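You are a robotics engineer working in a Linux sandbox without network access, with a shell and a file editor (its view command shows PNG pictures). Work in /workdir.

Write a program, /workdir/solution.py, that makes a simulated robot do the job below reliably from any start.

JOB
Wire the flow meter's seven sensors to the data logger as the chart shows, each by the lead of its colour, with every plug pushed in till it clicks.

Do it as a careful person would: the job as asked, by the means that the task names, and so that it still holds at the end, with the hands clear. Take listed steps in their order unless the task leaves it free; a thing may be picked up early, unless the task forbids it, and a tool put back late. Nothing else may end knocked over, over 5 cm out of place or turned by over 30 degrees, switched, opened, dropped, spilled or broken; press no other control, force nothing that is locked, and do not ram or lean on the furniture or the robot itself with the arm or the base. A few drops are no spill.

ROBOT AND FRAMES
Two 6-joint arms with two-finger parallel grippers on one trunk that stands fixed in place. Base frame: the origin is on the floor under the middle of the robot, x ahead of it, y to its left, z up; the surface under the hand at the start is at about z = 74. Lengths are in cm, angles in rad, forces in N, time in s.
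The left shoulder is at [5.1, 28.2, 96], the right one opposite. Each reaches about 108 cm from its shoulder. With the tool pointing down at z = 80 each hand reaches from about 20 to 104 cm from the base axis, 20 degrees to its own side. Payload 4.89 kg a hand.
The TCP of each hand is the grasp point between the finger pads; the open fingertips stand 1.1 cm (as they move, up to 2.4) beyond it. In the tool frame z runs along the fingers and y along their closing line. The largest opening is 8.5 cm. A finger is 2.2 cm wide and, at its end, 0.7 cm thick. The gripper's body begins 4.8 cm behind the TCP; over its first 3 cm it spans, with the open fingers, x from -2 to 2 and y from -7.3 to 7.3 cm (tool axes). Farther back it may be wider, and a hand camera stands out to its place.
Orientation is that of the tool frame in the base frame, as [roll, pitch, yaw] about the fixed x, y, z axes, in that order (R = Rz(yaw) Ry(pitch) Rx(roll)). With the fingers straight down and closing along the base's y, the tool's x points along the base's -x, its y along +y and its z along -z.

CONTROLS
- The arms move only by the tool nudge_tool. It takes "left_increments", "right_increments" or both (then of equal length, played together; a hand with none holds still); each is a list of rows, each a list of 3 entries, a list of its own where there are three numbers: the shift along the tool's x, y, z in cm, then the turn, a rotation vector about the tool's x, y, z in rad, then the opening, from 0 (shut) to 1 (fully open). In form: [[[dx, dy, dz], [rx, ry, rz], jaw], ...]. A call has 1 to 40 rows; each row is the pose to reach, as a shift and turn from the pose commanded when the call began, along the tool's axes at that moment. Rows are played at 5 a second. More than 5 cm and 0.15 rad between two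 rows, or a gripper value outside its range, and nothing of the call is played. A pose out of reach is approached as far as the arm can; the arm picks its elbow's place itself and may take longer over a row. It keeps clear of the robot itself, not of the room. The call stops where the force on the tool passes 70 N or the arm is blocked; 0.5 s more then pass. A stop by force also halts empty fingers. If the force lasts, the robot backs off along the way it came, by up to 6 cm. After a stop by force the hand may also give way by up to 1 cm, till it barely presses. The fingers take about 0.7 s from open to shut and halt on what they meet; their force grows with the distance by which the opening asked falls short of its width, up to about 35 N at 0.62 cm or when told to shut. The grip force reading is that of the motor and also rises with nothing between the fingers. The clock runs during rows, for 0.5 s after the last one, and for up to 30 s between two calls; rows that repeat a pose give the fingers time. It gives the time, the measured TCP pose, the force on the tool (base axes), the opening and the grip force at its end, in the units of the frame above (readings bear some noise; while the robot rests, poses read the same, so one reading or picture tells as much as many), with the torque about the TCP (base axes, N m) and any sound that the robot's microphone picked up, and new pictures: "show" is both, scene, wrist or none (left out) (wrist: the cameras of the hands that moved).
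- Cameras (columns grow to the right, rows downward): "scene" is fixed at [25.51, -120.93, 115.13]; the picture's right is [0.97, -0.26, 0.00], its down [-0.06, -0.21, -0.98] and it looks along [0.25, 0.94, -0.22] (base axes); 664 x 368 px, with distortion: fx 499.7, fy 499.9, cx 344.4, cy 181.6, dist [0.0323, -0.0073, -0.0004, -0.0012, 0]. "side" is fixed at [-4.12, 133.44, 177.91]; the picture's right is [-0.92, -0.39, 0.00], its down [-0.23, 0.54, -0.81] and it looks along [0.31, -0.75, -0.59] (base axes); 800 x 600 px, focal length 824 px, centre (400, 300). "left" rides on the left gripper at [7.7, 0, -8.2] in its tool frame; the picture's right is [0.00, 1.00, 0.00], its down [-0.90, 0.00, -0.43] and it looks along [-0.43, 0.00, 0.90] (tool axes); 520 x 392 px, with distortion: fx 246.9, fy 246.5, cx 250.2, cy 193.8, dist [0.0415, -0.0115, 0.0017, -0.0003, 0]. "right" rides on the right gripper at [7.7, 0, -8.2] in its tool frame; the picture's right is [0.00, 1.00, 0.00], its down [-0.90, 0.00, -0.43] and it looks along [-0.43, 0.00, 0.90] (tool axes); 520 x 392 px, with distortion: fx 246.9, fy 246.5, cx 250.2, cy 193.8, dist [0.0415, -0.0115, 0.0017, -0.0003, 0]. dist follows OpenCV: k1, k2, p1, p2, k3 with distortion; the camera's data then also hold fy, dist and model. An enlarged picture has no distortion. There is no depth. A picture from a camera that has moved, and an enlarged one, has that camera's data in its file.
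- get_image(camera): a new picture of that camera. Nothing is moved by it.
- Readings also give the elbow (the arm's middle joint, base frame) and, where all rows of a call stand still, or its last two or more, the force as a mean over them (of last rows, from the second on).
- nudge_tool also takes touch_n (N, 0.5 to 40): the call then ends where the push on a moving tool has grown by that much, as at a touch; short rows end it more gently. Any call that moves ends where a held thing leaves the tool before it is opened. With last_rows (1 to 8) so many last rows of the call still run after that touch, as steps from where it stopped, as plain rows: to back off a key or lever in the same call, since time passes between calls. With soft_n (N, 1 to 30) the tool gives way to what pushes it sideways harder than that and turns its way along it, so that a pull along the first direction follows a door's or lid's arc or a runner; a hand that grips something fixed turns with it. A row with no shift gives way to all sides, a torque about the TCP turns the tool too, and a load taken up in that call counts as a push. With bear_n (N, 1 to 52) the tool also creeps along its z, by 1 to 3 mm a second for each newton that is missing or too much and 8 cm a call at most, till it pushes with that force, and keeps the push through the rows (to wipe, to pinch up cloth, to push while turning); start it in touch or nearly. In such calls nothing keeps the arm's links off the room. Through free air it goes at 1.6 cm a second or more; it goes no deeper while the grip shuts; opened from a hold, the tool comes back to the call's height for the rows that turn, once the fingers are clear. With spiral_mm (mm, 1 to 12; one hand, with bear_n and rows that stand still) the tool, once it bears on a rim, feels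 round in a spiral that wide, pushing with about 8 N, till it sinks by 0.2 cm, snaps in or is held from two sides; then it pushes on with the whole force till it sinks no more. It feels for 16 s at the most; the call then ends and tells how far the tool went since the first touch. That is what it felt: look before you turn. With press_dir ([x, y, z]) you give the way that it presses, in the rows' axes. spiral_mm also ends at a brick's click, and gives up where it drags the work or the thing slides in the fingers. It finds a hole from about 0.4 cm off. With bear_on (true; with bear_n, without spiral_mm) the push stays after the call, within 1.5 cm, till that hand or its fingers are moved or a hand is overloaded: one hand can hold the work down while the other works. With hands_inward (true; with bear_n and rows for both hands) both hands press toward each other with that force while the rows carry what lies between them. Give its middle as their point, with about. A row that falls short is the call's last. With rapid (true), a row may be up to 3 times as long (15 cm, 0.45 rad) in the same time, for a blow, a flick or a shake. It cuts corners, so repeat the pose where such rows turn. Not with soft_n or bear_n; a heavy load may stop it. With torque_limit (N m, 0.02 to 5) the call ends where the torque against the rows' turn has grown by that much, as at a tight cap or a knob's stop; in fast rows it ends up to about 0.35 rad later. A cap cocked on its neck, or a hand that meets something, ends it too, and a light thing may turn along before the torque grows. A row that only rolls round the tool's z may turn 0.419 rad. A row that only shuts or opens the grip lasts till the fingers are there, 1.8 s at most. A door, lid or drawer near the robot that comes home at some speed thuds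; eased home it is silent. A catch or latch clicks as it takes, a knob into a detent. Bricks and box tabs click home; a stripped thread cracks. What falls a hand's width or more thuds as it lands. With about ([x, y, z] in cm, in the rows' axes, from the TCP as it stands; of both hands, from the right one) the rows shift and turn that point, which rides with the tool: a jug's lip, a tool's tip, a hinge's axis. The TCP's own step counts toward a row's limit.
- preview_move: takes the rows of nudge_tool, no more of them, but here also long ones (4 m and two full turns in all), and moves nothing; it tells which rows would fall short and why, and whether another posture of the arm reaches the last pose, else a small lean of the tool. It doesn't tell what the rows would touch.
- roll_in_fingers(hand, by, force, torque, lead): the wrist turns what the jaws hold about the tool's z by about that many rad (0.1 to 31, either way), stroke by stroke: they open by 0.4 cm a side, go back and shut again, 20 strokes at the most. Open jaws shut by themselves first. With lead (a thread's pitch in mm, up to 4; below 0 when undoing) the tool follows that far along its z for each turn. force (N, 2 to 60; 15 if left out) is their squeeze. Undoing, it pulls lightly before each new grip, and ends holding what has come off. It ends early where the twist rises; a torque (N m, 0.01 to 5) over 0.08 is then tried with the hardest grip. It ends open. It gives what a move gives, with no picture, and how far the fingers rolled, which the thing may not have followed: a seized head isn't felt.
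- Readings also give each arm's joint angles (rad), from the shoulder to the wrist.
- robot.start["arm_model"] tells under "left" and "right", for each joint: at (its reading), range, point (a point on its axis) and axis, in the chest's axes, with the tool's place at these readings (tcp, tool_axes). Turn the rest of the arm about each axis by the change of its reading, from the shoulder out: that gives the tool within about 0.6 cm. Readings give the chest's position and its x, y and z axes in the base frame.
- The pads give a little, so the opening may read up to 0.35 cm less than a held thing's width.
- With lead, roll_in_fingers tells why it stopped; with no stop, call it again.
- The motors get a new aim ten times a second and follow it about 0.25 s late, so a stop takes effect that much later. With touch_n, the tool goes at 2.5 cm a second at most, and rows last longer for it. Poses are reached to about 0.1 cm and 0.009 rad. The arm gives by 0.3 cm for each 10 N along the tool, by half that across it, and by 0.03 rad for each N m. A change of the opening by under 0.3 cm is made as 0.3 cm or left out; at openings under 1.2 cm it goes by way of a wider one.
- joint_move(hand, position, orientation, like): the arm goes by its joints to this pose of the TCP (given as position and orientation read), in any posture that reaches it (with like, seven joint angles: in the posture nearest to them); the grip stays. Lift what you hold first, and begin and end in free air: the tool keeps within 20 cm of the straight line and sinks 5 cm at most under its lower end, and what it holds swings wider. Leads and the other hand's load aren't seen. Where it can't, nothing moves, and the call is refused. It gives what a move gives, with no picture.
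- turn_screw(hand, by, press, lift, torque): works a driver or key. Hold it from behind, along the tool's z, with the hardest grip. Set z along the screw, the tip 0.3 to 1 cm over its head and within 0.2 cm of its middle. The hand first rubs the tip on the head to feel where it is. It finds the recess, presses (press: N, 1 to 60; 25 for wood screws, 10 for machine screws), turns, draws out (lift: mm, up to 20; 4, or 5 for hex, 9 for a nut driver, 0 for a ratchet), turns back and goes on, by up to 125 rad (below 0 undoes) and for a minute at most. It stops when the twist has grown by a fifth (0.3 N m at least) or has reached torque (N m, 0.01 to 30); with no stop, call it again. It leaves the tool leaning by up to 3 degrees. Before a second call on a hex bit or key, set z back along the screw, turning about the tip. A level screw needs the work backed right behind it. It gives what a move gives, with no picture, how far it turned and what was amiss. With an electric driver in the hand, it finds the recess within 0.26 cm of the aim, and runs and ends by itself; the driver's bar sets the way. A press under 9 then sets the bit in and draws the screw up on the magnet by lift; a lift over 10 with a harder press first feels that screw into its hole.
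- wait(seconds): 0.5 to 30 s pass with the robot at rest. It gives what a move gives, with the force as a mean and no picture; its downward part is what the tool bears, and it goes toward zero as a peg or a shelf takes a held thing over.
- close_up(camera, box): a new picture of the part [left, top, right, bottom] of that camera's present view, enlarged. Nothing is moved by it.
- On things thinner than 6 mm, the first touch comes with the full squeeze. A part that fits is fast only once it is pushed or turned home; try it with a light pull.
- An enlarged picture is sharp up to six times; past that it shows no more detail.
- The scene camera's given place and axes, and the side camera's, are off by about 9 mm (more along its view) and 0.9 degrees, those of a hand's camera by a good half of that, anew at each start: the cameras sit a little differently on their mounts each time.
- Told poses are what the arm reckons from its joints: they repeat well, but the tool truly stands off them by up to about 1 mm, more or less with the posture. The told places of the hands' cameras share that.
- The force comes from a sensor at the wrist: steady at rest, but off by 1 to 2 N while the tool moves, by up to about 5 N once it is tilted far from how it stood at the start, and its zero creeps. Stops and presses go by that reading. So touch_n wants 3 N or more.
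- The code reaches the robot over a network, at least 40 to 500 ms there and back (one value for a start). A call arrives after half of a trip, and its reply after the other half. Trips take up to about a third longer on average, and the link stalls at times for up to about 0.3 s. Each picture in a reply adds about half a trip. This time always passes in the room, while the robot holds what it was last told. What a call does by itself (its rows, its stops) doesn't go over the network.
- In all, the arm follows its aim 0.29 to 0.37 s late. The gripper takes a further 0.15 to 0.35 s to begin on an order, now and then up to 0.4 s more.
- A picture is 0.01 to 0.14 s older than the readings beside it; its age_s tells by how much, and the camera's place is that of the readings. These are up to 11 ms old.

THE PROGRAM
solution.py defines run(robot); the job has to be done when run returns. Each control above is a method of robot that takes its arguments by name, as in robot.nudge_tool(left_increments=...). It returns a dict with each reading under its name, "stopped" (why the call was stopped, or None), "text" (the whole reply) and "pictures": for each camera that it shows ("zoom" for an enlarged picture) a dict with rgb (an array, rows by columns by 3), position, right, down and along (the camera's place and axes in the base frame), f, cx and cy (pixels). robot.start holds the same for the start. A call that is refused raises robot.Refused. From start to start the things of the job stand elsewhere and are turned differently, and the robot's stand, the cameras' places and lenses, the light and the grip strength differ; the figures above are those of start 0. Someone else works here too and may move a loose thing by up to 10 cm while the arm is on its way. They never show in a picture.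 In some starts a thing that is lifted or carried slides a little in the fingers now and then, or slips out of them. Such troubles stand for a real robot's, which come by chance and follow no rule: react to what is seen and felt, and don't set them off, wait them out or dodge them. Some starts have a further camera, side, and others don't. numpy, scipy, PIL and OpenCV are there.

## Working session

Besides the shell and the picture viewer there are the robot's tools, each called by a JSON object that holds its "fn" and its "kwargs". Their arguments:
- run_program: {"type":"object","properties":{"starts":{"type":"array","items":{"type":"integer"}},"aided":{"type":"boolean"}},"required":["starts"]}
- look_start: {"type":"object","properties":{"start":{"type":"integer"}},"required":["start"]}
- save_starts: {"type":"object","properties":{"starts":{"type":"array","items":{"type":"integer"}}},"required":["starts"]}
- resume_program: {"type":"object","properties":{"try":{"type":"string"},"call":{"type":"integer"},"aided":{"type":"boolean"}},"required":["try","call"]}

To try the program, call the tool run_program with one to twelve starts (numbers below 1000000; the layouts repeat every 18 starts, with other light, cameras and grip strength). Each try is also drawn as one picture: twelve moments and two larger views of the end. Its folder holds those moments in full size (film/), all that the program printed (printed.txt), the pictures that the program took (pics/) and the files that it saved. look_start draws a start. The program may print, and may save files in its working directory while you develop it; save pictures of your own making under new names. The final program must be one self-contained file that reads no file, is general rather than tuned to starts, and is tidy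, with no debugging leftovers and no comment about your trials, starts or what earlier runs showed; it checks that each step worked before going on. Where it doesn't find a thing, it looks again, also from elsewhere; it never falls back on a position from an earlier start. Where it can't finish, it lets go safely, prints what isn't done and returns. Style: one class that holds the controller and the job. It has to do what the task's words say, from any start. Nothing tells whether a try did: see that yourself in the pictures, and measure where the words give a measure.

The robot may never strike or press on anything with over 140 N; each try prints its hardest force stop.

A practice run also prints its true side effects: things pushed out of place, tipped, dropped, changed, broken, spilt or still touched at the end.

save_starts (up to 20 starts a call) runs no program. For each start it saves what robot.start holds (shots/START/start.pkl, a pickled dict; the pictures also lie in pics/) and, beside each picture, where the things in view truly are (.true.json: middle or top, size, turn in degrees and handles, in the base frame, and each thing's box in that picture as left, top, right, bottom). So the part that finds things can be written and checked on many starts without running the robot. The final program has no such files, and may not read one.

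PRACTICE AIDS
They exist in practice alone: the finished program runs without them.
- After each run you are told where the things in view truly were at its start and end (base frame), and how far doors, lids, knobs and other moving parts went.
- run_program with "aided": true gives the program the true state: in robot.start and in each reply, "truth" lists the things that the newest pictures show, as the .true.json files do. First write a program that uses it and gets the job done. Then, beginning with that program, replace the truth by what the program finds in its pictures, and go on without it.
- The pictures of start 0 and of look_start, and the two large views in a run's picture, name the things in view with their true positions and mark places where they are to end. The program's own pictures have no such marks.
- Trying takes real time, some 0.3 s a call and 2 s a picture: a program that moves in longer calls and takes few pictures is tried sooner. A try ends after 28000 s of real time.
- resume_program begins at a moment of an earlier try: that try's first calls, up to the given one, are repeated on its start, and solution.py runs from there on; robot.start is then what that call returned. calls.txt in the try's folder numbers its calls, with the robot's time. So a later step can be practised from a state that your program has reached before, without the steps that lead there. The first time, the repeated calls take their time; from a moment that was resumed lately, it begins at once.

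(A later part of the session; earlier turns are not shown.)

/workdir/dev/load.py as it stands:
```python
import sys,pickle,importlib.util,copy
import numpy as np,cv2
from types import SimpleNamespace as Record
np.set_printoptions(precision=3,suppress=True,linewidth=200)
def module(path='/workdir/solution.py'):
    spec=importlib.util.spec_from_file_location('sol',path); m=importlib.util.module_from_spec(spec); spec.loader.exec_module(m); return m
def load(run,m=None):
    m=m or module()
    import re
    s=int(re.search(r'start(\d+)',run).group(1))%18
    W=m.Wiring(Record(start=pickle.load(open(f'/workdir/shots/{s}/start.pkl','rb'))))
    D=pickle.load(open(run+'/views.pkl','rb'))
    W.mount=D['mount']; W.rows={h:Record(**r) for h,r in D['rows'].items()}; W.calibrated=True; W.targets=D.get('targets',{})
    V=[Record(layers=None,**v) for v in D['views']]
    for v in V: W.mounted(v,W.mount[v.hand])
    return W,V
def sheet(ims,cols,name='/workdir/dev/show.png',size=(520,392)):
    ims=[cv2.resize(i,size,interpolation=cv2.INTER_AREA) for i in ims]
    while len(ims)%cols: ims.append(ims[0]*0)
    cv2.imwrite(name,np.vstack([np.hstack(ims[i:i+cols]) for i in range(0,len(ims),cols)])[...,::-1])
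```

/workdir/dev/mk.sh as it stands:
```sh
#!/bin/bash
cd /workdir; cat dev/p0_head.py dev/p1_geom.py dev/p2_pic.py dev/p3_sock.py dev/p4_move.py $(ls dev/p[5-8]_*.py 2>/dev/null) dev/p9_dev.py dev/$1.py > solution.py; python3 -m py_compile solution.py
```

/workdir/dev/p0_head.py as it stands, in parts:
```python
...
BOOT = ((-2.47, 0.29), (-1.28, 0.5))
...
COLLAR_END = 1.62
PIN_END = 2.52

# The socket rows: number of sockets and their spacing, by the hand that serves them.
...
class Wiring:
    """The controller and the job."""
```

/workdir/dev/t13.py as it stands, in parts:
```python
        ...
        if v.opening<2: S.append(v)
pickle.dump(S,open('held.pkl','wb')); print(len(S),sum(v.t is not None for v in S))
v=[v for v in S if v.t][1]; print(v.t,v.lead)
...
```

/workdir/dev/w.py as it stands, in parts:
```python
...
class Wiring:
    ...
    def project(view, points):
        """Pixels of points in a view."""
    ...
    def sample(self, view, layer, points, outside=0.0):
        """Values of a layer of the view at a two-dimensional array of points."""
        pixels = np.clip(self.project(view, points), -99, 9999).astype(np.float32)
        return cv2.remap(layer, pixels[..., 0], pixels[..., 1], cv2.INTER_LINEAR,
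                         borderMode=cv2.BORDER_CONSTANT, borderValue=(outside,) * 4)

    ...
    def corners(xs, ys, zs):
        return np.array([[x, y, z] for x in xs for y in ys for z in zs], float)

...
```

View /workdir/dev/show.png

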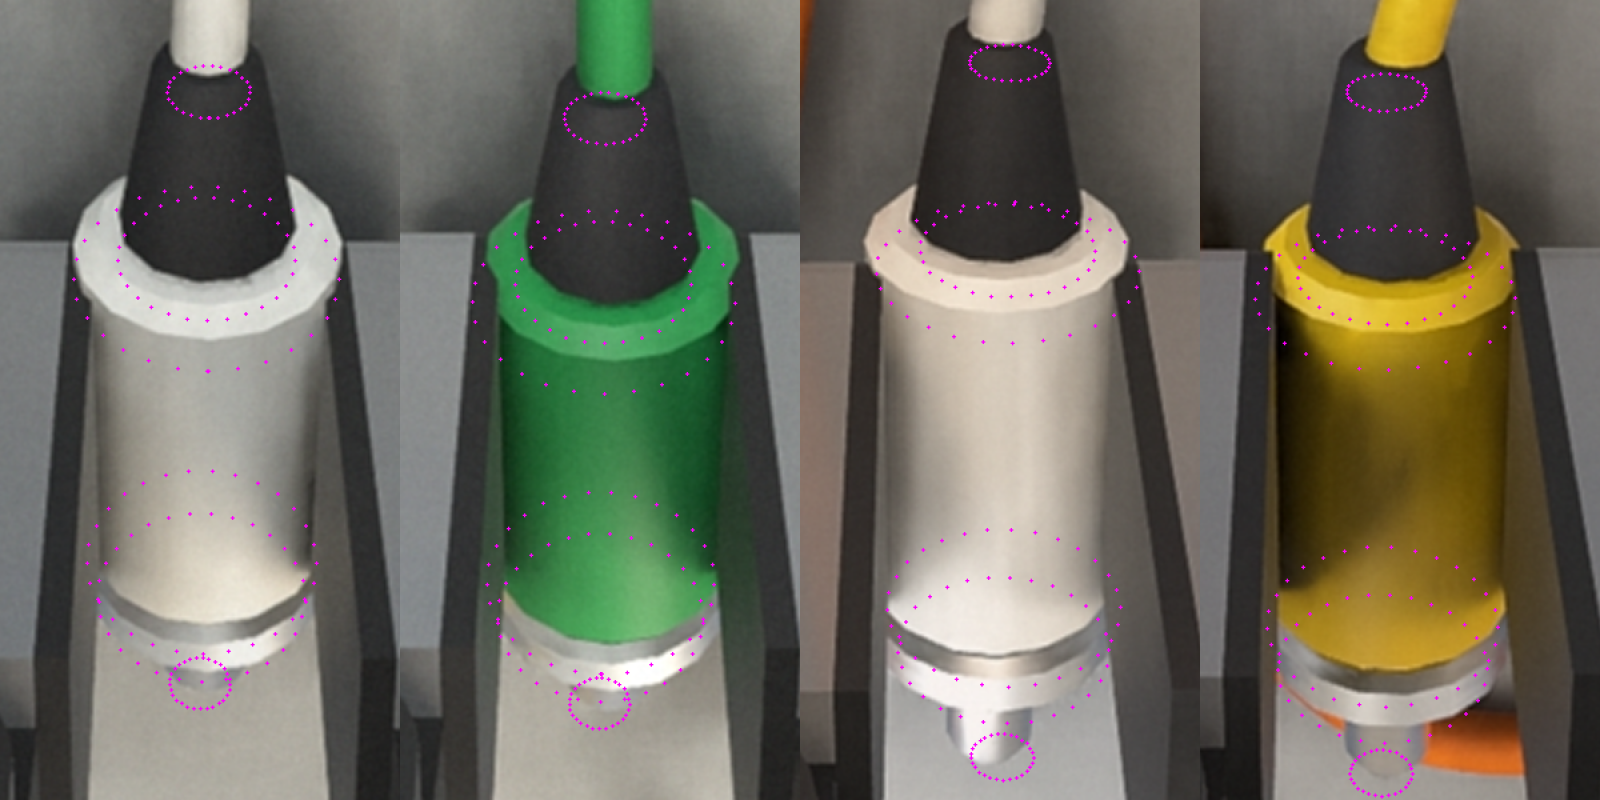

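```bash
cd /workdir/dev; cat > p6_hold.py <<'E'

    # ------------------------------------------------- the plug in the hand

    @staticmethod
    def edge_probes(edges, depth):
        """Pairs of points just outside and just inside edges of a plug, as (along, left,
        up), and whether the outside is the brighter (1), the darker (-1) or either (0)."""
        pairs, senses = [], []
        for along, radius, first, last, sense in edges:
            for turn in np.outer((-1, 1), np.linspace(first, last, 4)).ravel():
                pairs.append([(along, r * np.sin(turn), r * np.cos(turn)) for r in (radius + depth, radius - depth)])
                senses.append(sense)
        return np.array(pairs), np.array(senses)

    def see_held(self, view, middle, axis):
        """The middle and axis of the plug between the fingers, in the tool's axes, from
        its edges in an enlarged view, and how clear these edges are from 0 to 1."""
        place, axes = view.pose
        eye = Record(**dict(vars(view), place=(view.place - place) @ axes, axes=axes.T @ view.axes))
        pivot = middle + BOOT[1][0] * axis
        sight = (pivot - eye.place) / np.linalg.norm(pivot - eye.place)
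        ways = np.array([np.cross(sight, (0, 1, 0)), (0, 1, 0), sight])
        image = np.log(cv2.GaussianBlur(view.rgb.astype(np.float32), (0, 0), 1.0) + 12)

        def frames(poses):
            turns = np.column_stack([np.arctan2(axis[2], -axis[0]) + poses[:, 3], poses[:, 4]])
            turned = Rotation.from_euler("YZ", turns).as_matrix() @ np.diag([-1.0, 1.0, -1.0])
            return pivot + poses[:, :3] @ ways - BOOT[1][0] * turned[:, :, 0], turned

        def clarity(poses, probes):
            pairs, senses = probes
            middles, turned = frames(poses)
            values = self.sample(eye, image, middles[:, None] + pairs.reshape(-1, 3) @ turned.transpose(0, 2, 1))
            step = values[:, 0::2] - values[:, 1::2]
            return np.tanh(np.where(senses, senses * step.max(2) * (senses > 0) - step.min(2) * (senses < 0), np.abs(step).max(2)) / 0.35).mean(1)

        def search(start, probes, *spans):
            offsets = np.meshgrid(*[np.linspace(-reach, reach, count) for reach, count in spans])
            poses = start + np.stack(offsets, -1).reshape(-1, 5)
            return poses[clarity(poses, probes).argmax()]

        boot = [edge for edge in PLUG_EDGES if edge[4]]
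        pose = search(np.zeros(5), self.edge_probes(boot, 0.08), (1.0, 35), (0.24, 7), (0.6, 5), (0.4, 3), (0.12, 3))
        pose = search(pose, self.edge_probes(boot, 0.05), (0.06, 5), (0.06, 5), (0.3, 5), (0.3, 5), (0.1, 5))
        pose = search(pose * (1, 1, 0, 0, 1), self.edge_probes(PLUG_EDGES, 0.05), (0.1, 9), (0, 1), (0.9, 19), (0.6, 41), (0, 1))
        fine = self.edge_probes(PLUG_EDGES, 0.04)
        best = optimize.minimize(lambda p: -clarity(p[None], fine)[0], pose, method="Nelder-Mead", options=dict(
            initial_simplex=pose + np.vstack([np.zeros(5), np.diag([0.02, 0.02, 0.1, 0.03, 0.02])]), xatol=0.003, fatol=0.001))
        middles, turned = frames(best.x[None])
        return middles[0], turned[0, :, 0], -best.fun
E
python3 - <<'E'
s=open('p0_head.py').read()
s=s.replace('''PIN_END = 2.52
''','''PIN_END = 2.6

# The edges that a hand's camera sees of a held plug: place along the axis, radius,
# first and last angle from the top, and whether it is brighter outside (1) or inside (-1).
PLUG_EDGES = (
    (-2.47, 0.2, 0.1, 1.1, -1),
    (-2.3, 0.325, 1.35, 1.7, 1),
    (-1.95, 0.385, 1.35, 1.7, 1),
    (-1.6, 0.445, 1.35, 1.7, 1),
    (-1.28, 0.5, 0.1, 1.3, 1),
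    (-1.17, 0.74, 0.1, 1.0, 0),
    (-1.17, 0.74, 1.6, 2.1, 0),
    (1.28, 0.72, 0.1, 0.9, 0),
    (1.7, 0.68, 0.1, 0.8, 0),
)
''')
open('p0_head.py','w').write(s)
E
./mk.sh x3; cat > t14.py <<'E'
from load import *
m=module(); W=m.Wiring(Record(start=pickle.load(open('/workdir/shots/0/start.pkl','rb'))))
S=pickle.load(open('held.pkl','rb'))
L=[v for v in S if v.t and v.tag=='held0' and v.t['tilt']==90]
print(len(L))
E=[list(e) for e in m.PLUG_EDGES]
D=[]
for v in L:
    c=np.array(v.t['centre']); c[2]=74.75; a=-v.pose[1][:,0]*[1,1,0]; a/=np.linalg.norm(a); n=np.cross([0,0,1],a)
    c=c-n*((c-v.pose[0])@n)-0.25*a
    D.append([v,c,np.column_stack([a,n,[0,0,1]]),np.log(cv2.GaussianBlur(v.rgb.astype(np.float32),(0,0),1.0)+12)])
def sc(d,edges,shifts):
    v,c,R,im=d; pairs,senses=W.edge_probes(edges,0.03)
    val=W.sample(v,im,c+(shifts[:,None]+pairs.reshape(-1,3))@R.T); st=val[:,0::2]-val[:,1::2]
    return np.tanh(np.where(senses,senses*st.max(2)*(senses>0)-st.min(2)*(senses<0),np.abs(st).max(2))/0.35).mean(1)
for it in range(3):
    sh=[]
    for d in D:
        G=W.corners(np.arange(-.2,.21,.01),np.arange(-.1,.11,.01),(0,)); g=G[sc(d,E[:5],G).argmax()]; d[1]=d[1]+d[2]@g; sh.append(g)
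    print('shift',np.mean(sh,0),np.std(sh,0))
    for k,e in enumerate(E):
        al=np.arange(-.25,.26,.01) if k not in (1,2,3,4) else np.zeros(1)
        best=max(((np.mean([sc(d,[[e[0],e[1]+dr,*e[2:]]],W.corners(al,(0,),(0,))) for d in D],0),dr) for dr in np.arange(-.04,.041,.01)),key=lambda x:x[0].max())
        e[0]+=al[best[0].argmax()]; e[1]+=best[1]
        if it==2: print(np.round(e,3),best[0].max().round(2))
E
python3 t14.py
```

```text
29
shift [0.007 0.029 0.   ] [0.083 0.059 0.   ]
shift [0.031 0.02  0.   ] [0.063 0.032 0.   ]
shift [0.003 0.001 0.   ] [0.005 0.003 0.   ]
[-2.46  0.19  0.1   1.1  -1.  ] 0.89
[-2.3    0.315  1.35   1.7    1.   ] 0.71
[-1.95   0.385  1.35   1.7    1.   ] 0.61
[-1.6    0.445  1.35   1.7    1.   ] 0.69
[-1.28  0.48  0.1   1.3   1.  ] 0.86
[-1.16  0.79  0.1   1.    0.  ] 0.6
[-1.14  0.74  1.6   2.1   0.  ] 0.79
[1.22 0.75 0.1  0.9  0.  ] 0.66
[1.2  0.77 0.1  0.8  0.  ] 0.66
```

```bash
cd /workdir/dev; python3 - <<'E'
s=open('p0_head.py').read()
a=s.index('    (-2.47, 0.2, 0.1'); b=s.index(')\n\n',s.index('(1.7, 0.68')+25)
s=s[:a]+'''    (-2.46, 0.19, 0.1, 1.1, -1),
    (-2.3, 0.315, 1.35, 1.7, 1),
    (-1.95, 0.38, 1.35, 1.7, 1),
    (-1.6, 0.44, 1.35, 1.7, 1),
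    (-1.28, 0.48, 0.1, 1.3, 1),
    (-1.12, 0.75, 0.1, 1.0, 0),
    (-1.12, 0.75, 1.6, 2.1, 0),
    (1.22, 0.75, 0.1, 0.9, 0),
'''+s[b:]
open('p0_head.py','w').write(s)
E
sed -n 24,42p p0_head.py; ./mk.sh x3; cat > t15.py <<'E'
from load import *
import time
m=module(); W=m.Wiring(Record(start=pickle.load(open('/workdir/shots/0/start.pkl','rb'))))
S=pickle.load(open('held.pkl','rb'))
err=[];t0=time.process_time();bad=[]
for k,v in enumerate(S):
    if not v.t: continue
    p,R=v.pose
    c=np.array(v.t['centre'])+[0,0,.03]
    e=min(v.lead['corners'],key=lambda q:np.linalg.norm(q-c)); 
    fw=-R[:,0]*[1,1,0]; fw/=np.linalg.norm(fw)
    pitch=np.radians(90-v.t['tilt'])*(1 if e[2]<c[2] else -1)
    a=fw*np.cos(pitch)+[0,0,np.sin(pitch)]
    tm=(c-0.25*a-p)@R; ta=a@R
    mid,ax,q=W.see_held(v,np.array([0,0,2.0]),np.array([-np.cos(.17),0,np.sin(.17)]))
    dp=np.arctan2(ax[2],-ax[0])-np.arctan2(ta[2],-ta[0]); dt=(mid+2.6*ax)-(tm+2.6*ta)
    err.append([*(mid-tm),dp,*dt,q,ax[1]])
    if abs(dp)>0.08 or abs(dt[2])>0.25: bad.append((k,v.t['name'][0],v.tag,v.t['tilt'],np.round(err[-1],2)))
err=np.array(err); print(len(err),(time.process_time()-t0)/len(err)); print('med',np.median(err,0)); print('mad',1.5*np.median(np.abs(err-np.median(err,0)),0)); print(np.percentile(err[:,7],[0,5,50]))
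print(len(bad))
for b in bad[:25]: print(*b)
E
python3 t15.py
```

```text
BARREL = ((-1.28, 0.65), (-1.18, 0.75), (1.18, 0.75), (1.28, 0.65))
BOOT = ((-2.47, 0.29), (-1.28, 0.5))
PLUG_RADIUS = 0.75
COLLAR_END = 1.62
PIN_END = 2.6

# The edges that a hand's camera sees of a held plug: place along the axis, radius,
# first and last angle from the top, and whether it is brighter outside (1) or inside (-1).
PLUG_EDGES = (
    (-2.46, 0.19, 0.1, 1.1, -1),
    (-2.3, 0.315, 1.35, 1.7, 1),
    (-1.95, 0.38, 1.35, 1.7, 1),
    (-1.6, 0.44, 1.35, 1.7, 1),
    (-1.28, 0.48, 0.1, 1.3, 1),
    (-1.12, 0.75, 0.1, 1.0, 0),
    (-1.12, 0.75, 1.6, 2.1, 0),
    (1.22, 0.75, 0.1, 0.9, 0),
)

169 0.26489804849112425
med [-0.019 -0.003 -0.003 -0.001 -0.033  0.003  0.004  0.888  0.001]
mad [0.109 0.058 0.113 0.017 0.118 0.074 0.115 0.074 0.01 ]
[0.48  0.709 0.888]
38
49 w held1 70 [-0.02 -0.01 -0.21 -0.04 -0.04 -0.01 -0.31  0.84 -0.  ]
50 w held2 69 [ 0.02 -0.09 -0.25 -0.04  0.01 -0.05 -0.36  0.86  0.01]
51 w held3 58 [-0.05 -0.07 -0.36 -0.1  -0.09 -0.11 -0.61  0.84 -0.  ]
57 w held1 71 [-0.16 -0.04 -0.12 -0.07 -0.18 -0.02 -0.29  0.89  0.01]
59 w held3 44 [-0.06 -0.04 -0.2  -0.06 -0.12 -0.06 -0.36  0.88  0.01]
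82 w held1 70 [ 0.03 -0.03 -0.23 -0.02  0.02 -0.04 -0.28  0.83 -0.  ]
106 b held1 71 [ 0.02  0.03 -0.04  0.66 -0.27  0.06  1.61  0.97  0.01]
110 b held1 66 [-0.02 -0.04 -0.17  0.85 -0.37 -0.08  1.94  0.94 -0.01]
114 b held1 66 [ 0.07 -0.09 -0.12  0.84 -0.29 -0.12  1.97  0.96 -0.01]
118 b held1 66 [ 0.13 -0.08 -0.17  0.85 -0.23 -0.1   1.94  0.97 -0.01]
125 b held0 87 [0.08 0.   0.05 0.1  0.13 0.01 0.32 0.88 0.  ]
126 b held1 68 [-0.11 -0.09  0.01  0.75 -0.45 -0.1   1.89  0.94 -0.01]
129 b held0 88 [ 0.09  0.   -0.01  0.08  0.13 -0.    0.2   0.9  -0.  ]
130 b held1 69 [-0.   -0.11 -0.1   0.72 -0.3  -0.13  1.7   0.96 -0.01]
146 w held3 64 [ 0.   -0.04 -0.13 -0.1  -0.05 -0.08 -0.38  0.93 -0.01]
170 y held3 57 [ 0.32 -0.08 -0.71 -0.05  0.27 -0.07 -0.84  0.9   0.  ]
172 y held0 60 [ 0.42 -0.1  -0.42  0.02  0.45 -0.11 -0.38  0.94 -0.  ]
174 y held2 41 [ 0.2  -0.03 -0.26 -0.01  0.17 -0.06 -0.29  0.91 -0.01]
178 w held0 88 [-0.19  0.08  0.96  0.27  0.05  0.25  1.62  0.61  0.07]
191 w held3 62 [ 0.02 -0.05 -0.16 -0.07 -0.03 -0.02 -0.34  0.93 -0.01]
233 w held1 71 [-0.21  0.01 -0.2  -0.14 -0.25  0.04 -0.56  0.83  0.01]
234 w held2 70 [-0.01  0.05 -0.21 -0.05 -0.03  0.08 -0.33  0.85  0.01]
235 w held3 46 [-0.09 -0.02 -0.26 -0.1  -0.15 -0.01 -0.51  0.8  -0.01]
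258 w held0 90 [ 0.1   0.06 -0.34 -0.03  0.1   0.13 -0.41  0.78  0.02]
259 w held1 71 [ 0.25  0.06 -0.92 -0.11  0.22  0.13 -1.2   0.73  0.03]
```

```bash
cd /workdir/dev; cat > p6_hold.py <<'E'

    # ------------------------------------------------- the plug in the hand

    @staticmethod
    def edge_probes(edges, depths):
        """Points across edges of a plug, at these depths outside them, as (along, left, up);
        and whether the outside is the brighter (1), the darker (-1) or either (0)."""
        points, senses = [], []
        for along, radius, first, last, sense in edges:
            for turn in np.outer((-1, 1), np.linspace(first, last, 5)).ravel():
                points.append([(along, (radius + d) * np.sin(turn), (radius + d) * np.cos(turn)) for d in depths])
                senses.append(sense)
        return np.array(points), np.array(senses)

    @staticmethod
    def contrast(steps, senses):
        """How strong steps in colour are, in the sense that each should have."""
        return np.where(senses > 0, steps.max(-1), np.where(senses < 0, -steps.min(-1), np.abs(steps).max(-1)))

    def see_held(self, view, middle, axis):
        """The middle and axis of the plug between the fingers, in the tool's axes, from
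        its edges in an enlarged view, and how clear these edges are from 0 to 1."""
        place, axes = view.pose
        eye = Record(**dict(vars(view), place=(view.place - place) @ axes, axes=axes.T @ view.axes))
        pivot = middle + BOOT[1][0] * axis
        sight = (pivot - eye.place) / np.linalg.norm(pivot - eye.place)
        ways = np.array([np.cross(sight, (0, 1, 0)), (0, 1, 0), sight])
        image = cv2.GaussianBlur(view.rgb.astype(np.float32), (0, 0), 1.0)
        shades = np.log(image + 12)

        def placed(poses, points):
            """Points of the plug for poses of (across the sight, aside, away, pitch, yaw)."""
            turns = np.column_stack([np.arctan2(axis[2], -axis[0]) + poses[:, 3], poses[:, 4]])
            turned = Rotation.from_euler("YZ", turns).as_matrix() * (-1, 1, -1)
            return (pivot + poses[:, :3] @ ways)[:, None] + (points.reshape(-1, 3) - (BOOT[1][0], 0, 0)) @ turned.transpose(0, 2, 1)

        def search(start, edges, depth, *spans):
            points, senses = self.edge_probes(edges, (depth, -depth))
            poses = start + np.stack(np.meshgrid(*[np.linspace(-reach, reach, count) for reach, count in spans]), -1).reshape(-1, 5)
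            values = self.sample(eye, shades, placed(poses, points))
            clarity = np.tanh(self.contrast(values[:, 0::2] - values[:, 1::2], senses) / 0.35).mean(1)
            best = np.argmax(clarity - 0.05 * poses[:, 2] ** 2 - 0.1 * poses[:, 3] ** 2)
            return poses[best], clarity[best]

        def refine(start):
            depths = np.linspace(-0.08, 0.08, 17)
            points, senses = self.edge_probes(PLUG_EDGES, depths)
            lines = placed(start[None], points).reshape(points.shape)
            strength = np.maximum(self.contrast(np.gradient(self.sample(eye, image, lines), axis=1), senses[:, None]), 0)
            crest = np.maximum(strength - 0.6 * strength.max(1, keepdims=True), 0) + 1e-6
            pixels = self.project(eye, lines)
            found = (pixels * crest[..., None]).sum(1) / crest.sum(1, keepdims=True)
            normals = pixels[:, -1] - pixels[:, 0]
            normals *= (np.tanh(strength.max(1) / 3) / np.linalg.norm(normals, axis=1))[:, None]

            def misfit(p):
                errors = ((self.project(eye, placed(p[None], points[:, 8]))[0] - found) * normals).sum(1)
                return np.append(errors / 0.7, p[2] / 0.25)

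            return optimize.least_squares(misfit, start, loss="cauchy", x_scale=(1, 1, 5, 1, 1)).x

        boot = [edge for edge in PLUG_EDGES if edge[4]]
        pose, _ = search(np.zeros(5), boot, 0.08, (1.0, 35), (0.24, 7), (0.6, 3), (0.4, 3), (0.12, 3))
        pose, _ = search(pose, boot, 0.05, (0.06, 5), (0.06, 5), (0.3, 5), (0.3, 5), (0.1, 5))
        pose, _ = search(pose * (1, 1, 0, 0, 1), PLUG_EDGES, 0.05, (0.1, 9), (0, 1), (0.9, 13), (0.6, 31), (0, 1))
        pose = refine(refine(pose))
        middle, ahead = placed(pose[None], np.array([(0, 0, 0), (1, 0, 0)]))[0]
        return middle, ahead - middle, search(pose, PLUG_EDGES, 0.04, *[(0, 1)] * 5)[1]
E
./mk.sh x3; python3 - <<'E'
s=open('t15.py').read()
s=s.replace("pitch=np.radians(90-v.t['tilt'])*(1 if e[2]<c[2] else -1)","mid,ax,q=W.see_held(v,np.array([0,0,2.0]),np.array([-np.cos(.17),0,np.sin(.17)]))\n    pitch=np.radians(90-v.t['tilt'])*(1 if (R@ax)[2]>0 else -1)")
s=s.replace("    mid,ax,q=W.see_held(v,np.array([0,0,2.0]),np.array([-np.cos(.17),0,np.sin(.17)]))\n    dp","    dp")
s+='''
cols=np.array([v.t['name'][0] for v in S if v.t])
for c in 'wbgyr': print(c,(cols==c).sum(),np.median(err[cols==c],0),err[cols==c].std(0))
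'''
open('t15.py','w').write(s)
E
python3 t15.py
```

```text
169 0.2035342173372781
med [-0.036  0.005  0.011 -0.006 -0.042  0.014  0.005  0.876  0.001]
mad [0.086 0.055 0.058 0.01  0.097 0.063 0.07  0.072 0.006]
[0.4   0.683 0.876]
18
50 w held2 69 [-0.08 -0.1  -0.13 -0.06 -0.1  -0.09 -0.27  0.85  0.  ]
51 w held3 58 [-0.08 -0.07 -0.33 -0.1  -0.12 -0.13 -0.58  0.82 -0.01]
57 w held1 71 [-0.19 -0.02 -0.09 -0.08 -0.21 -0.   -0.29  0.87  0.  ]
59 w held3 44 [-0.13 -0.06 -0.11 -0.09 -0.2  -0.14 -0.33  0.84 -0.01]
146 w held3 64 [-0.04 -0.03 -0.08 -0.13 -0.11 -0.05 -0.41  0.89 -0.  ]
170 y held3 57 [ 0.18 -0.07 -0.52 -0.07  0.11 -0.08 -0.7   0.88 -0.  ]
174 y held2 41 [-0.08  0.01 -0.12 -0.13 -0.28 -0.01 -0.39  0.83 -0.  ]
175 y held3 42 [-0.66 -0.14  0.09 -0.36 -1.12 -0.34 -0.71  0.7  -0.08]
191 w held3 62 [-0.07 -0.05 -0.06 -0.11 -0.14 -0.01 -0.33  0.88 -0.01]
233 w held1 71 [-0.16  0.01 -0.25 -0.14 -0.19  0.03 -0.61  0.8   0.01]
259 w held1 71 [-0.09 -0.02 -0.11 -0.07 -0.11 -0.03 -0.3   0.71 -0.  ]
271 w held1 71 [ 0.06  0.06 -0.43 -0.08  0.04  0.06 -0.64  0.72  0.  ]
275 w held1 71 [ 0.05  0.04 -0.49 -0.07  0.03  0.06 -0.67  0.74  0.01]
279 w held1 71 [ 0.02  0.07 -0.39 -0.08 -0.01  0.1  -0.6   0.76  0.01]
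294 g held0 89 [ 0.48 -0.07 -0.47  0.14  0.58 -0.18 -0.11  0.58 -0.04]
304 w held1 71 [-0.14 -0.06 -0.16 -0.05 -0.16 -0.1  -0.29  0.82 -0.01]
306 w held3 70 [-0.17  0.05 -0.28 -0.14 -0.2  -0.02 -0.66  0.82 -0.01]
307 b held0 90 [-1.46  0.08 -1.21 -0.32 -1.31 -0.22 -2.02  0.4  -0.12]
w 69 [-0.038  0.016 -0.004 -0.011 -0.046  0.016 -0.052  0.834  0.001] [0.065 0.053 0.122 0.04  0.071 0.068 0.206 0.076 0.01 ]
b 50 [-0.061  0.033  0.022 -0.005 -0.062  0.041  0.011  0.9    0.   ] [0.219 0.107 0.176 0.045 0.2   0.111 0.288 0.083 0.018]
g 24 [-0.041 -0.015  0.003 -0.004 -0.045  0.014 -0.021  0.868  0.003] [0.137 0.041 0.117 0.035 0.158 0.065 0.054 0.114 0.012]
y 22 [-0.009 -0.036  0.062 -0.002 -0.007 -0.039  0.047  0.934 -0.001] [0.147 0.047 0.133 0.079 0.242 0.081 0.237 0.073 0.018]
r 4 [-0.001 -0.036  0.072 -0.007 -0.002 -0.047  0.046  0.974 -0.004] [0.035 0.005 0.035 0.005 0.035 0.013 0.039 0.044 0.005]
```

```bash
cd /workdir/dev; cat > t16.py <<'E'
from load import *
m=module(); W=m.Wiring(Record(start=pickle.load(open('/workdir/shots/0/start.pkl','rb'))))
S=pickle.load(open('held.pkl','rb'))
ims=[]
for k in (48,49,50,57,233,259,271,275,279,304,178,294,307,5,130):
    v=S[k]; p,R=v.pose
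    mid,ax,q=W.see_held(v,np.array([0,0,2.0]),np.array([-np.cos(.17),0,np.sin(.17)]))
    c=p+R@mid;a=R@ax;n=np.cross([0,0,1],a);n/=np.linalg.norm(n);u=np.cross(a,n)
    im=cv2.resize(v.rgb,None,fx=2,fy=2,interpolation=cv2.INTER_CUBIC)
    pts,_=W.edge_probes(m.PLUG_EDGES,(0,))
    for t in W.project(v,c+pts[:,0]@np.array([a,n,u])): cv2.circle(im,(int(t[0]*2+1),int(t[1]*2+1)),1,(255,0,255),-1)
    im=im[80:720,390:650].copy(); cv2.putText(im,f'{k} {q:.2f}',(5,20),0,0.7,(255,255,0),2); ims.append(im)
sheet(ims,8,size=(234,576))
E
python3 t16.py
```

```text
(no output)
```

View /workdir/dev/show.png

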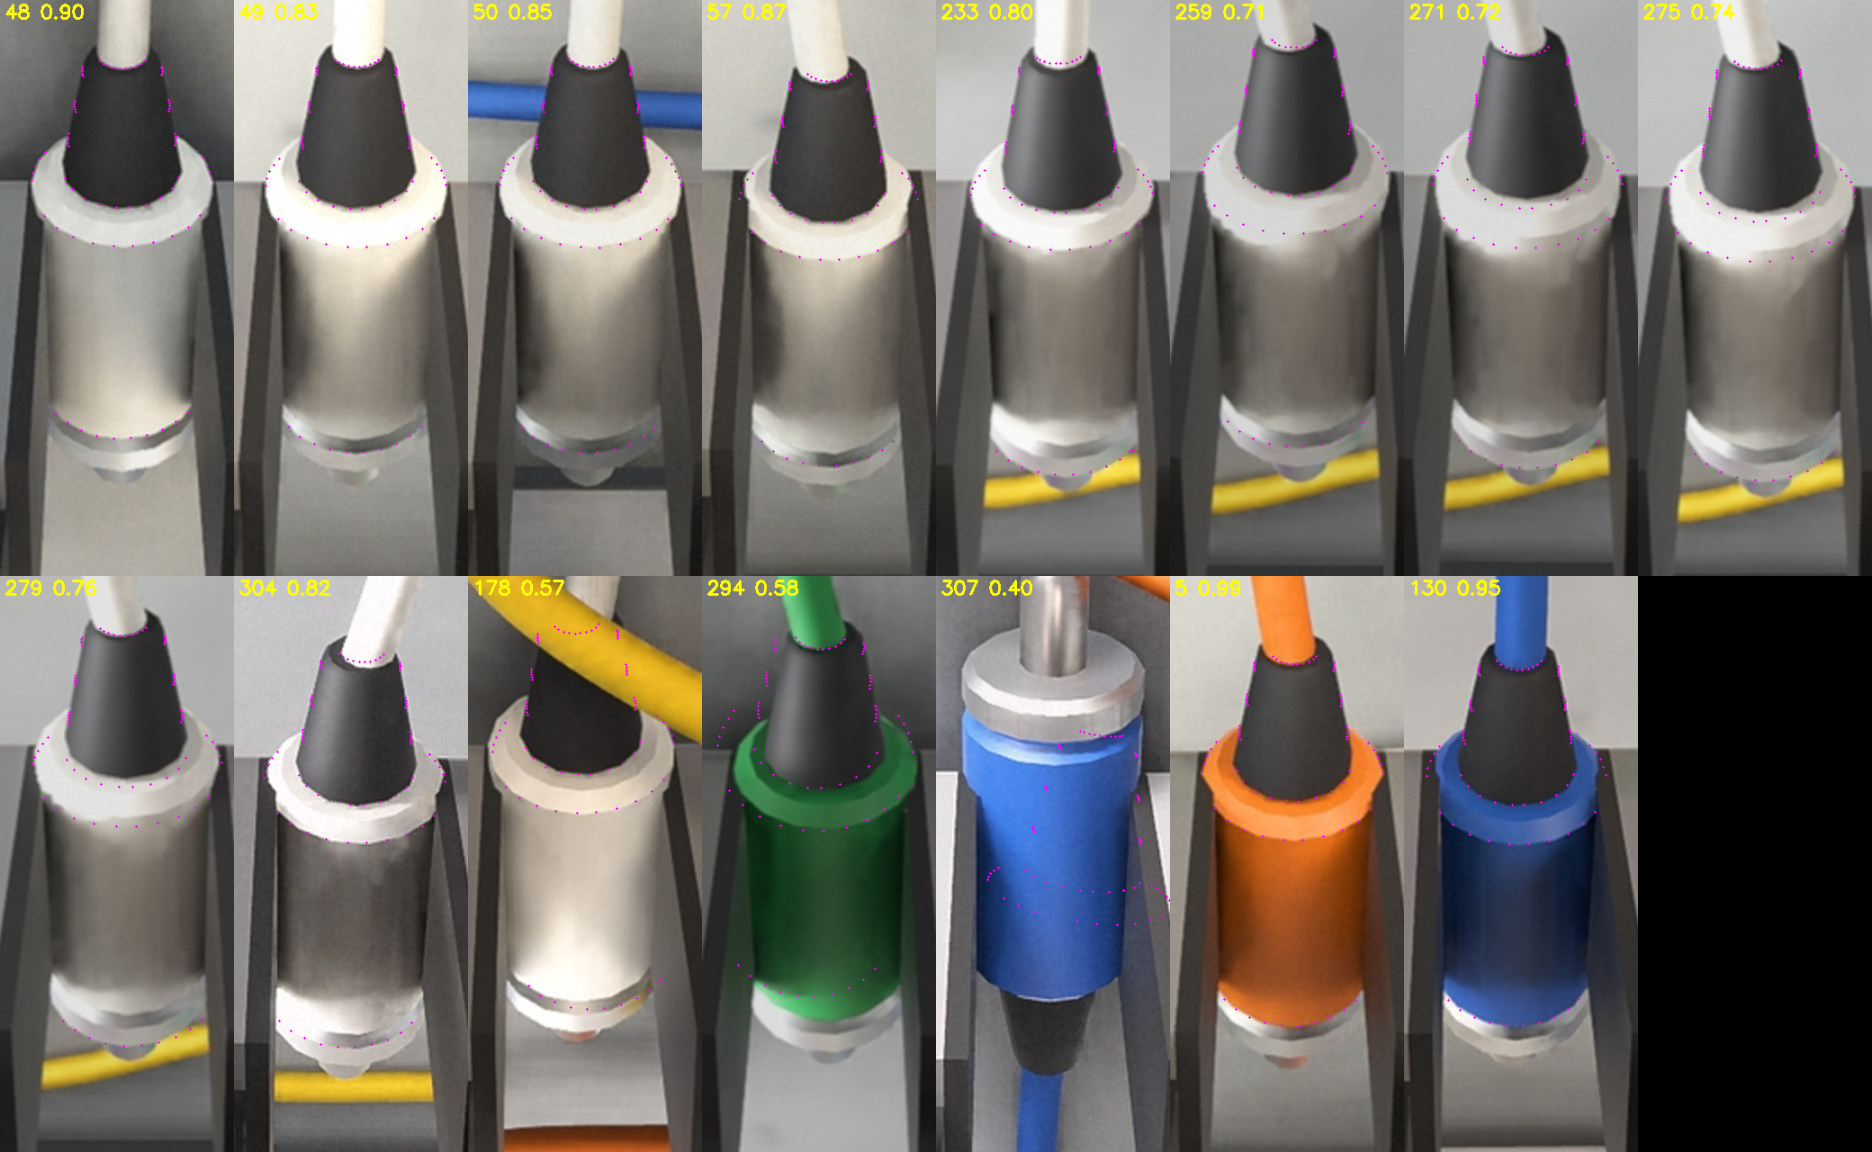

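```bash
cd /workdir/dev; cat > t17.py <<'E'
from load import *
m=module(); W=m.Wiring(Record(start=pickle.load(open('/workdir/shots/0/start.pkl','rb'))))
S=pickle.load(open('held.pkl','rb'))
al=np.arange(1.0,2.0,0.03); P=[]
for k,v in enumerate(S):
    if k%4==1 or k%4==0:
        if v.t and v.t['name'][0]=='w': continue
        p,R=v.pose
        mid,ax,q=W.see_held(v,np.array([0,0,2.0]),np.array([-np.cos(.17),0,np.sin(.17)]))
        if q<0.88 or abs(ax[2]-0.17)>0.1: continue
        c=p+R@mid;a=R@ax;n=np.cross([0,0,1],a);n/=np.linalg.norm(n);u=np.cross(a,n)
        im=np.log(cv2.GaussianBlur(v.rgb.astype(np.float32),(0,0),1.0)+12)
        row=[]
        for x in al:
            pts,s=W.edge_probes([(x,0.75,0.1,0.8,0)],(0.03,-0.03)); val=W.sample(v,im,c+pts@np.array([a,n,u])); st=val[:,0]-val[:,1]
            row.append([np.tanh(np.abs(st).max(1)/.35).mean(),np.tanh(st.mean(1)/.35).mean()])
        P.append(row)
P=np.array(P); print(len(P)); print(np.c_[al,P.mean(0),P[...,1].std(0)].round(2).T)
E
python3 t17.py
```

```text
69
[[ 1.    1.03  1.06  1.09  1.12  1.15  1.18  1.21  1.24  1.27  1.3   1.33  1.36  1.39  1.42  1.45  1.48  1.51  1.54  1.57  1.6   1.63  1.66  1.69  1.72  1.75  1.78  1.81  1.84  1.87  1.9   1.93
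   1.96  1.99]
 [ 0.25  0.25  0.28  0.38  0.57  0.77  0.9   0.93  0.89  0.67  0.35  0.25  0.33  0.5   0.56  0.48  0.29  0.13  0.08  0.12  0.27  0.45  0.53  0.51  0.42  0.36  0.29  0.23  0.2   0.19  0.17  0.16
   0.17  0.17]
 [ 0.16  0.16  0.17  0.22  0.33  0.46  0.54  0.55  0.47  0.28  0.08 -0.01  0.03  0.08  0.08  0.04 -0.04 -0.06 -0.05 -0.07 -0.18 -0.31 -0.38 -0.37 -0.28 -0.17 -0.08 -0.03 -0.    0.    0.01  0.01
   0.    0.  ]
 [ 0.14  0.14  0.14  0.14  0.19  0.28  0.39  0.44  0.42  0.29  0.1   0.17  0.27  0.34  0.35  0.3   0.19  0.1   0.05  0.07  0.16  0.25  0.29  0.3   0.31  0.29  0.2   0.15  0.14  0.13  0.13  0.12
   0.11  0.11]]
```

```bash
cd /workdir/dev; python3 - <<'E'
s=open('p0_head.py').read()
s=s.replace('''    (1.22, 0.75, 0.1, 0.9, 0),
''','''    (1.21, 0.75, 0.1, 0.9, 0),
    (1.42, 0.75, 0.1, 0.8, 0),
    (1.67, 0.75, 0.1, 0.8, 0),
''')
open('p0_head.py','w').write(s)
s=open('p6_hold.py').read()
s=s.replace("pose, _ = search(pose * (1, 1, 0, 0, 1), PLUG_EDGES, 0.05, (0.1, 9), (0, 1), (0.9, 13), (0.6, 31), (0, 1))","pose, _ = search(pose * (1, 1, 0, 0, 1), PLUG_EDGES, 0.03, (0.06, 7), (0, 1), (0.9, 13), (0.6, 49), (0, 1))")
s=s.replace("np.linspace(-0.08, 0.08, 17)","np.linspace(-0.064, 0.064, 17)")
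s=s.replace("search(pose, PLUG_EDGES, 0.04, *[(0, 1)] * 5)","search(pose, PLUG_EDGES[:-2], 0.04, *[(0, 1)] * 5)")
open('p6_hold.py','w').write(s)
E
./mk.sh x3; python3 t15.py
```

```text
169 0.2455950318402367
med [-0.03   0.005  0.022 -0.002 -0.032  0.014  0.017  0.874  0.001]
mad [0.09  0.056 0.049 0.008 0.093 0.066 0.05  0.084 0.006]
[0.436 0.68  0.874]
15
168 y held1 57 [-0.26  0.05 -0.5  -0.43 -0.47  0.04 -1.6   0.72 -0.  ]
170 y held3 57 [ 0.33 -0.04 -0.55  0.03  0.37  0.01 -0.48  0.78  0.02]
171 y held0 65 [-0.07  0.   -0.24 -0.19 -0.24 -0.01 -0.71  0.76 -0.01]
174 y held2 41 [-0.07  0.01 -0.08 -0.1  -0.23 -0.01 -0.29  0.82 -0.  ]
175 y held3 42 [-0.57 -0.15  0.06 -0.33 -1.01 -0.36 -0.67  0.7  -0.09]
233 w held1 71 [-0.14  0.01 -0.13 -0.07 -0.16  0.02 -0.31  0.8   0.01]
259 w held1 71 [-0.08 -0.   -0.13 -0.08 -0.11  0.   -0.33  0.7   0.  ]
260 w held2 71 [ 0.02 -0.   -0.19 -0.06 -0.    0.04 -0.36  0.73  0.01]
266 g held0 90 [ 0.36 -0.01 -0.4   0.1   0.42 -0.08 -0.16  0.56 -0.03]
275 w held1 71 [-0.1   0.03 -0.13 -0.07 -0.13  0.05 -0.31  0.7   0.01]
279 w held1 71 [-0.04  0.05 -0.17 -0.04 -0.05  0.07 -0.28  0.77  0.01]
282 g held0 90 [ 0.5  -0.15 -0.61  0.11  0.56 -0.25 -0.33  0.56 -0.04]
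294 g held0 89 [ 0.53 -0.07 -0.75  0.09  0.58 -0.18 -0.51  0.57 -0.04]
304 w held1 71 [-0.17 -0.1  -0.27 -0.13 -0.2  -0.19 -0.61  0.78 -0.03]
307 b held0 90 [-1.39  0.12  0.43  0.69 -0.79 -0.08  2.09  0.44 -0.07]
w 69 [-0.029  0.012  0.026 -0.003 -0.029  0.016  0.021  0.836  0.001] [0.065 0.054 0.076 0.024 0.068 0.072 0.124 0.079 0.012]
b 50 [-0.06   0.035  0.022 -0.001 -0.058  0.043  0.016  0.9    0.001] [0.208 0.107 0.068 0.097 0.137 0.106 0.292 0.079 0.013]
g 24 [-0.028 -0.009  0.006 -0.002 -0.027  0.01  -0.011  0.866  0.003] [0.189 0.048 0.213 0.038 0.211 0.092 0.13  0.123 0.018]
y 22 [-0.011 -0.031  0.04   0.002 -0.008 -0.032  0.04   0.922 -0.001] [0.158 0.047 0.178 0.118 0.255 0.093 0.404 0.098 0.023]
r 4 [ 0.001 -0.035  0.075 -0.005 -0.    -0.04   0.053  0.973 -0.002] [0.035 0.005 0.034 0.005 0.035 0.006 0.037 0.044 0.004]
```

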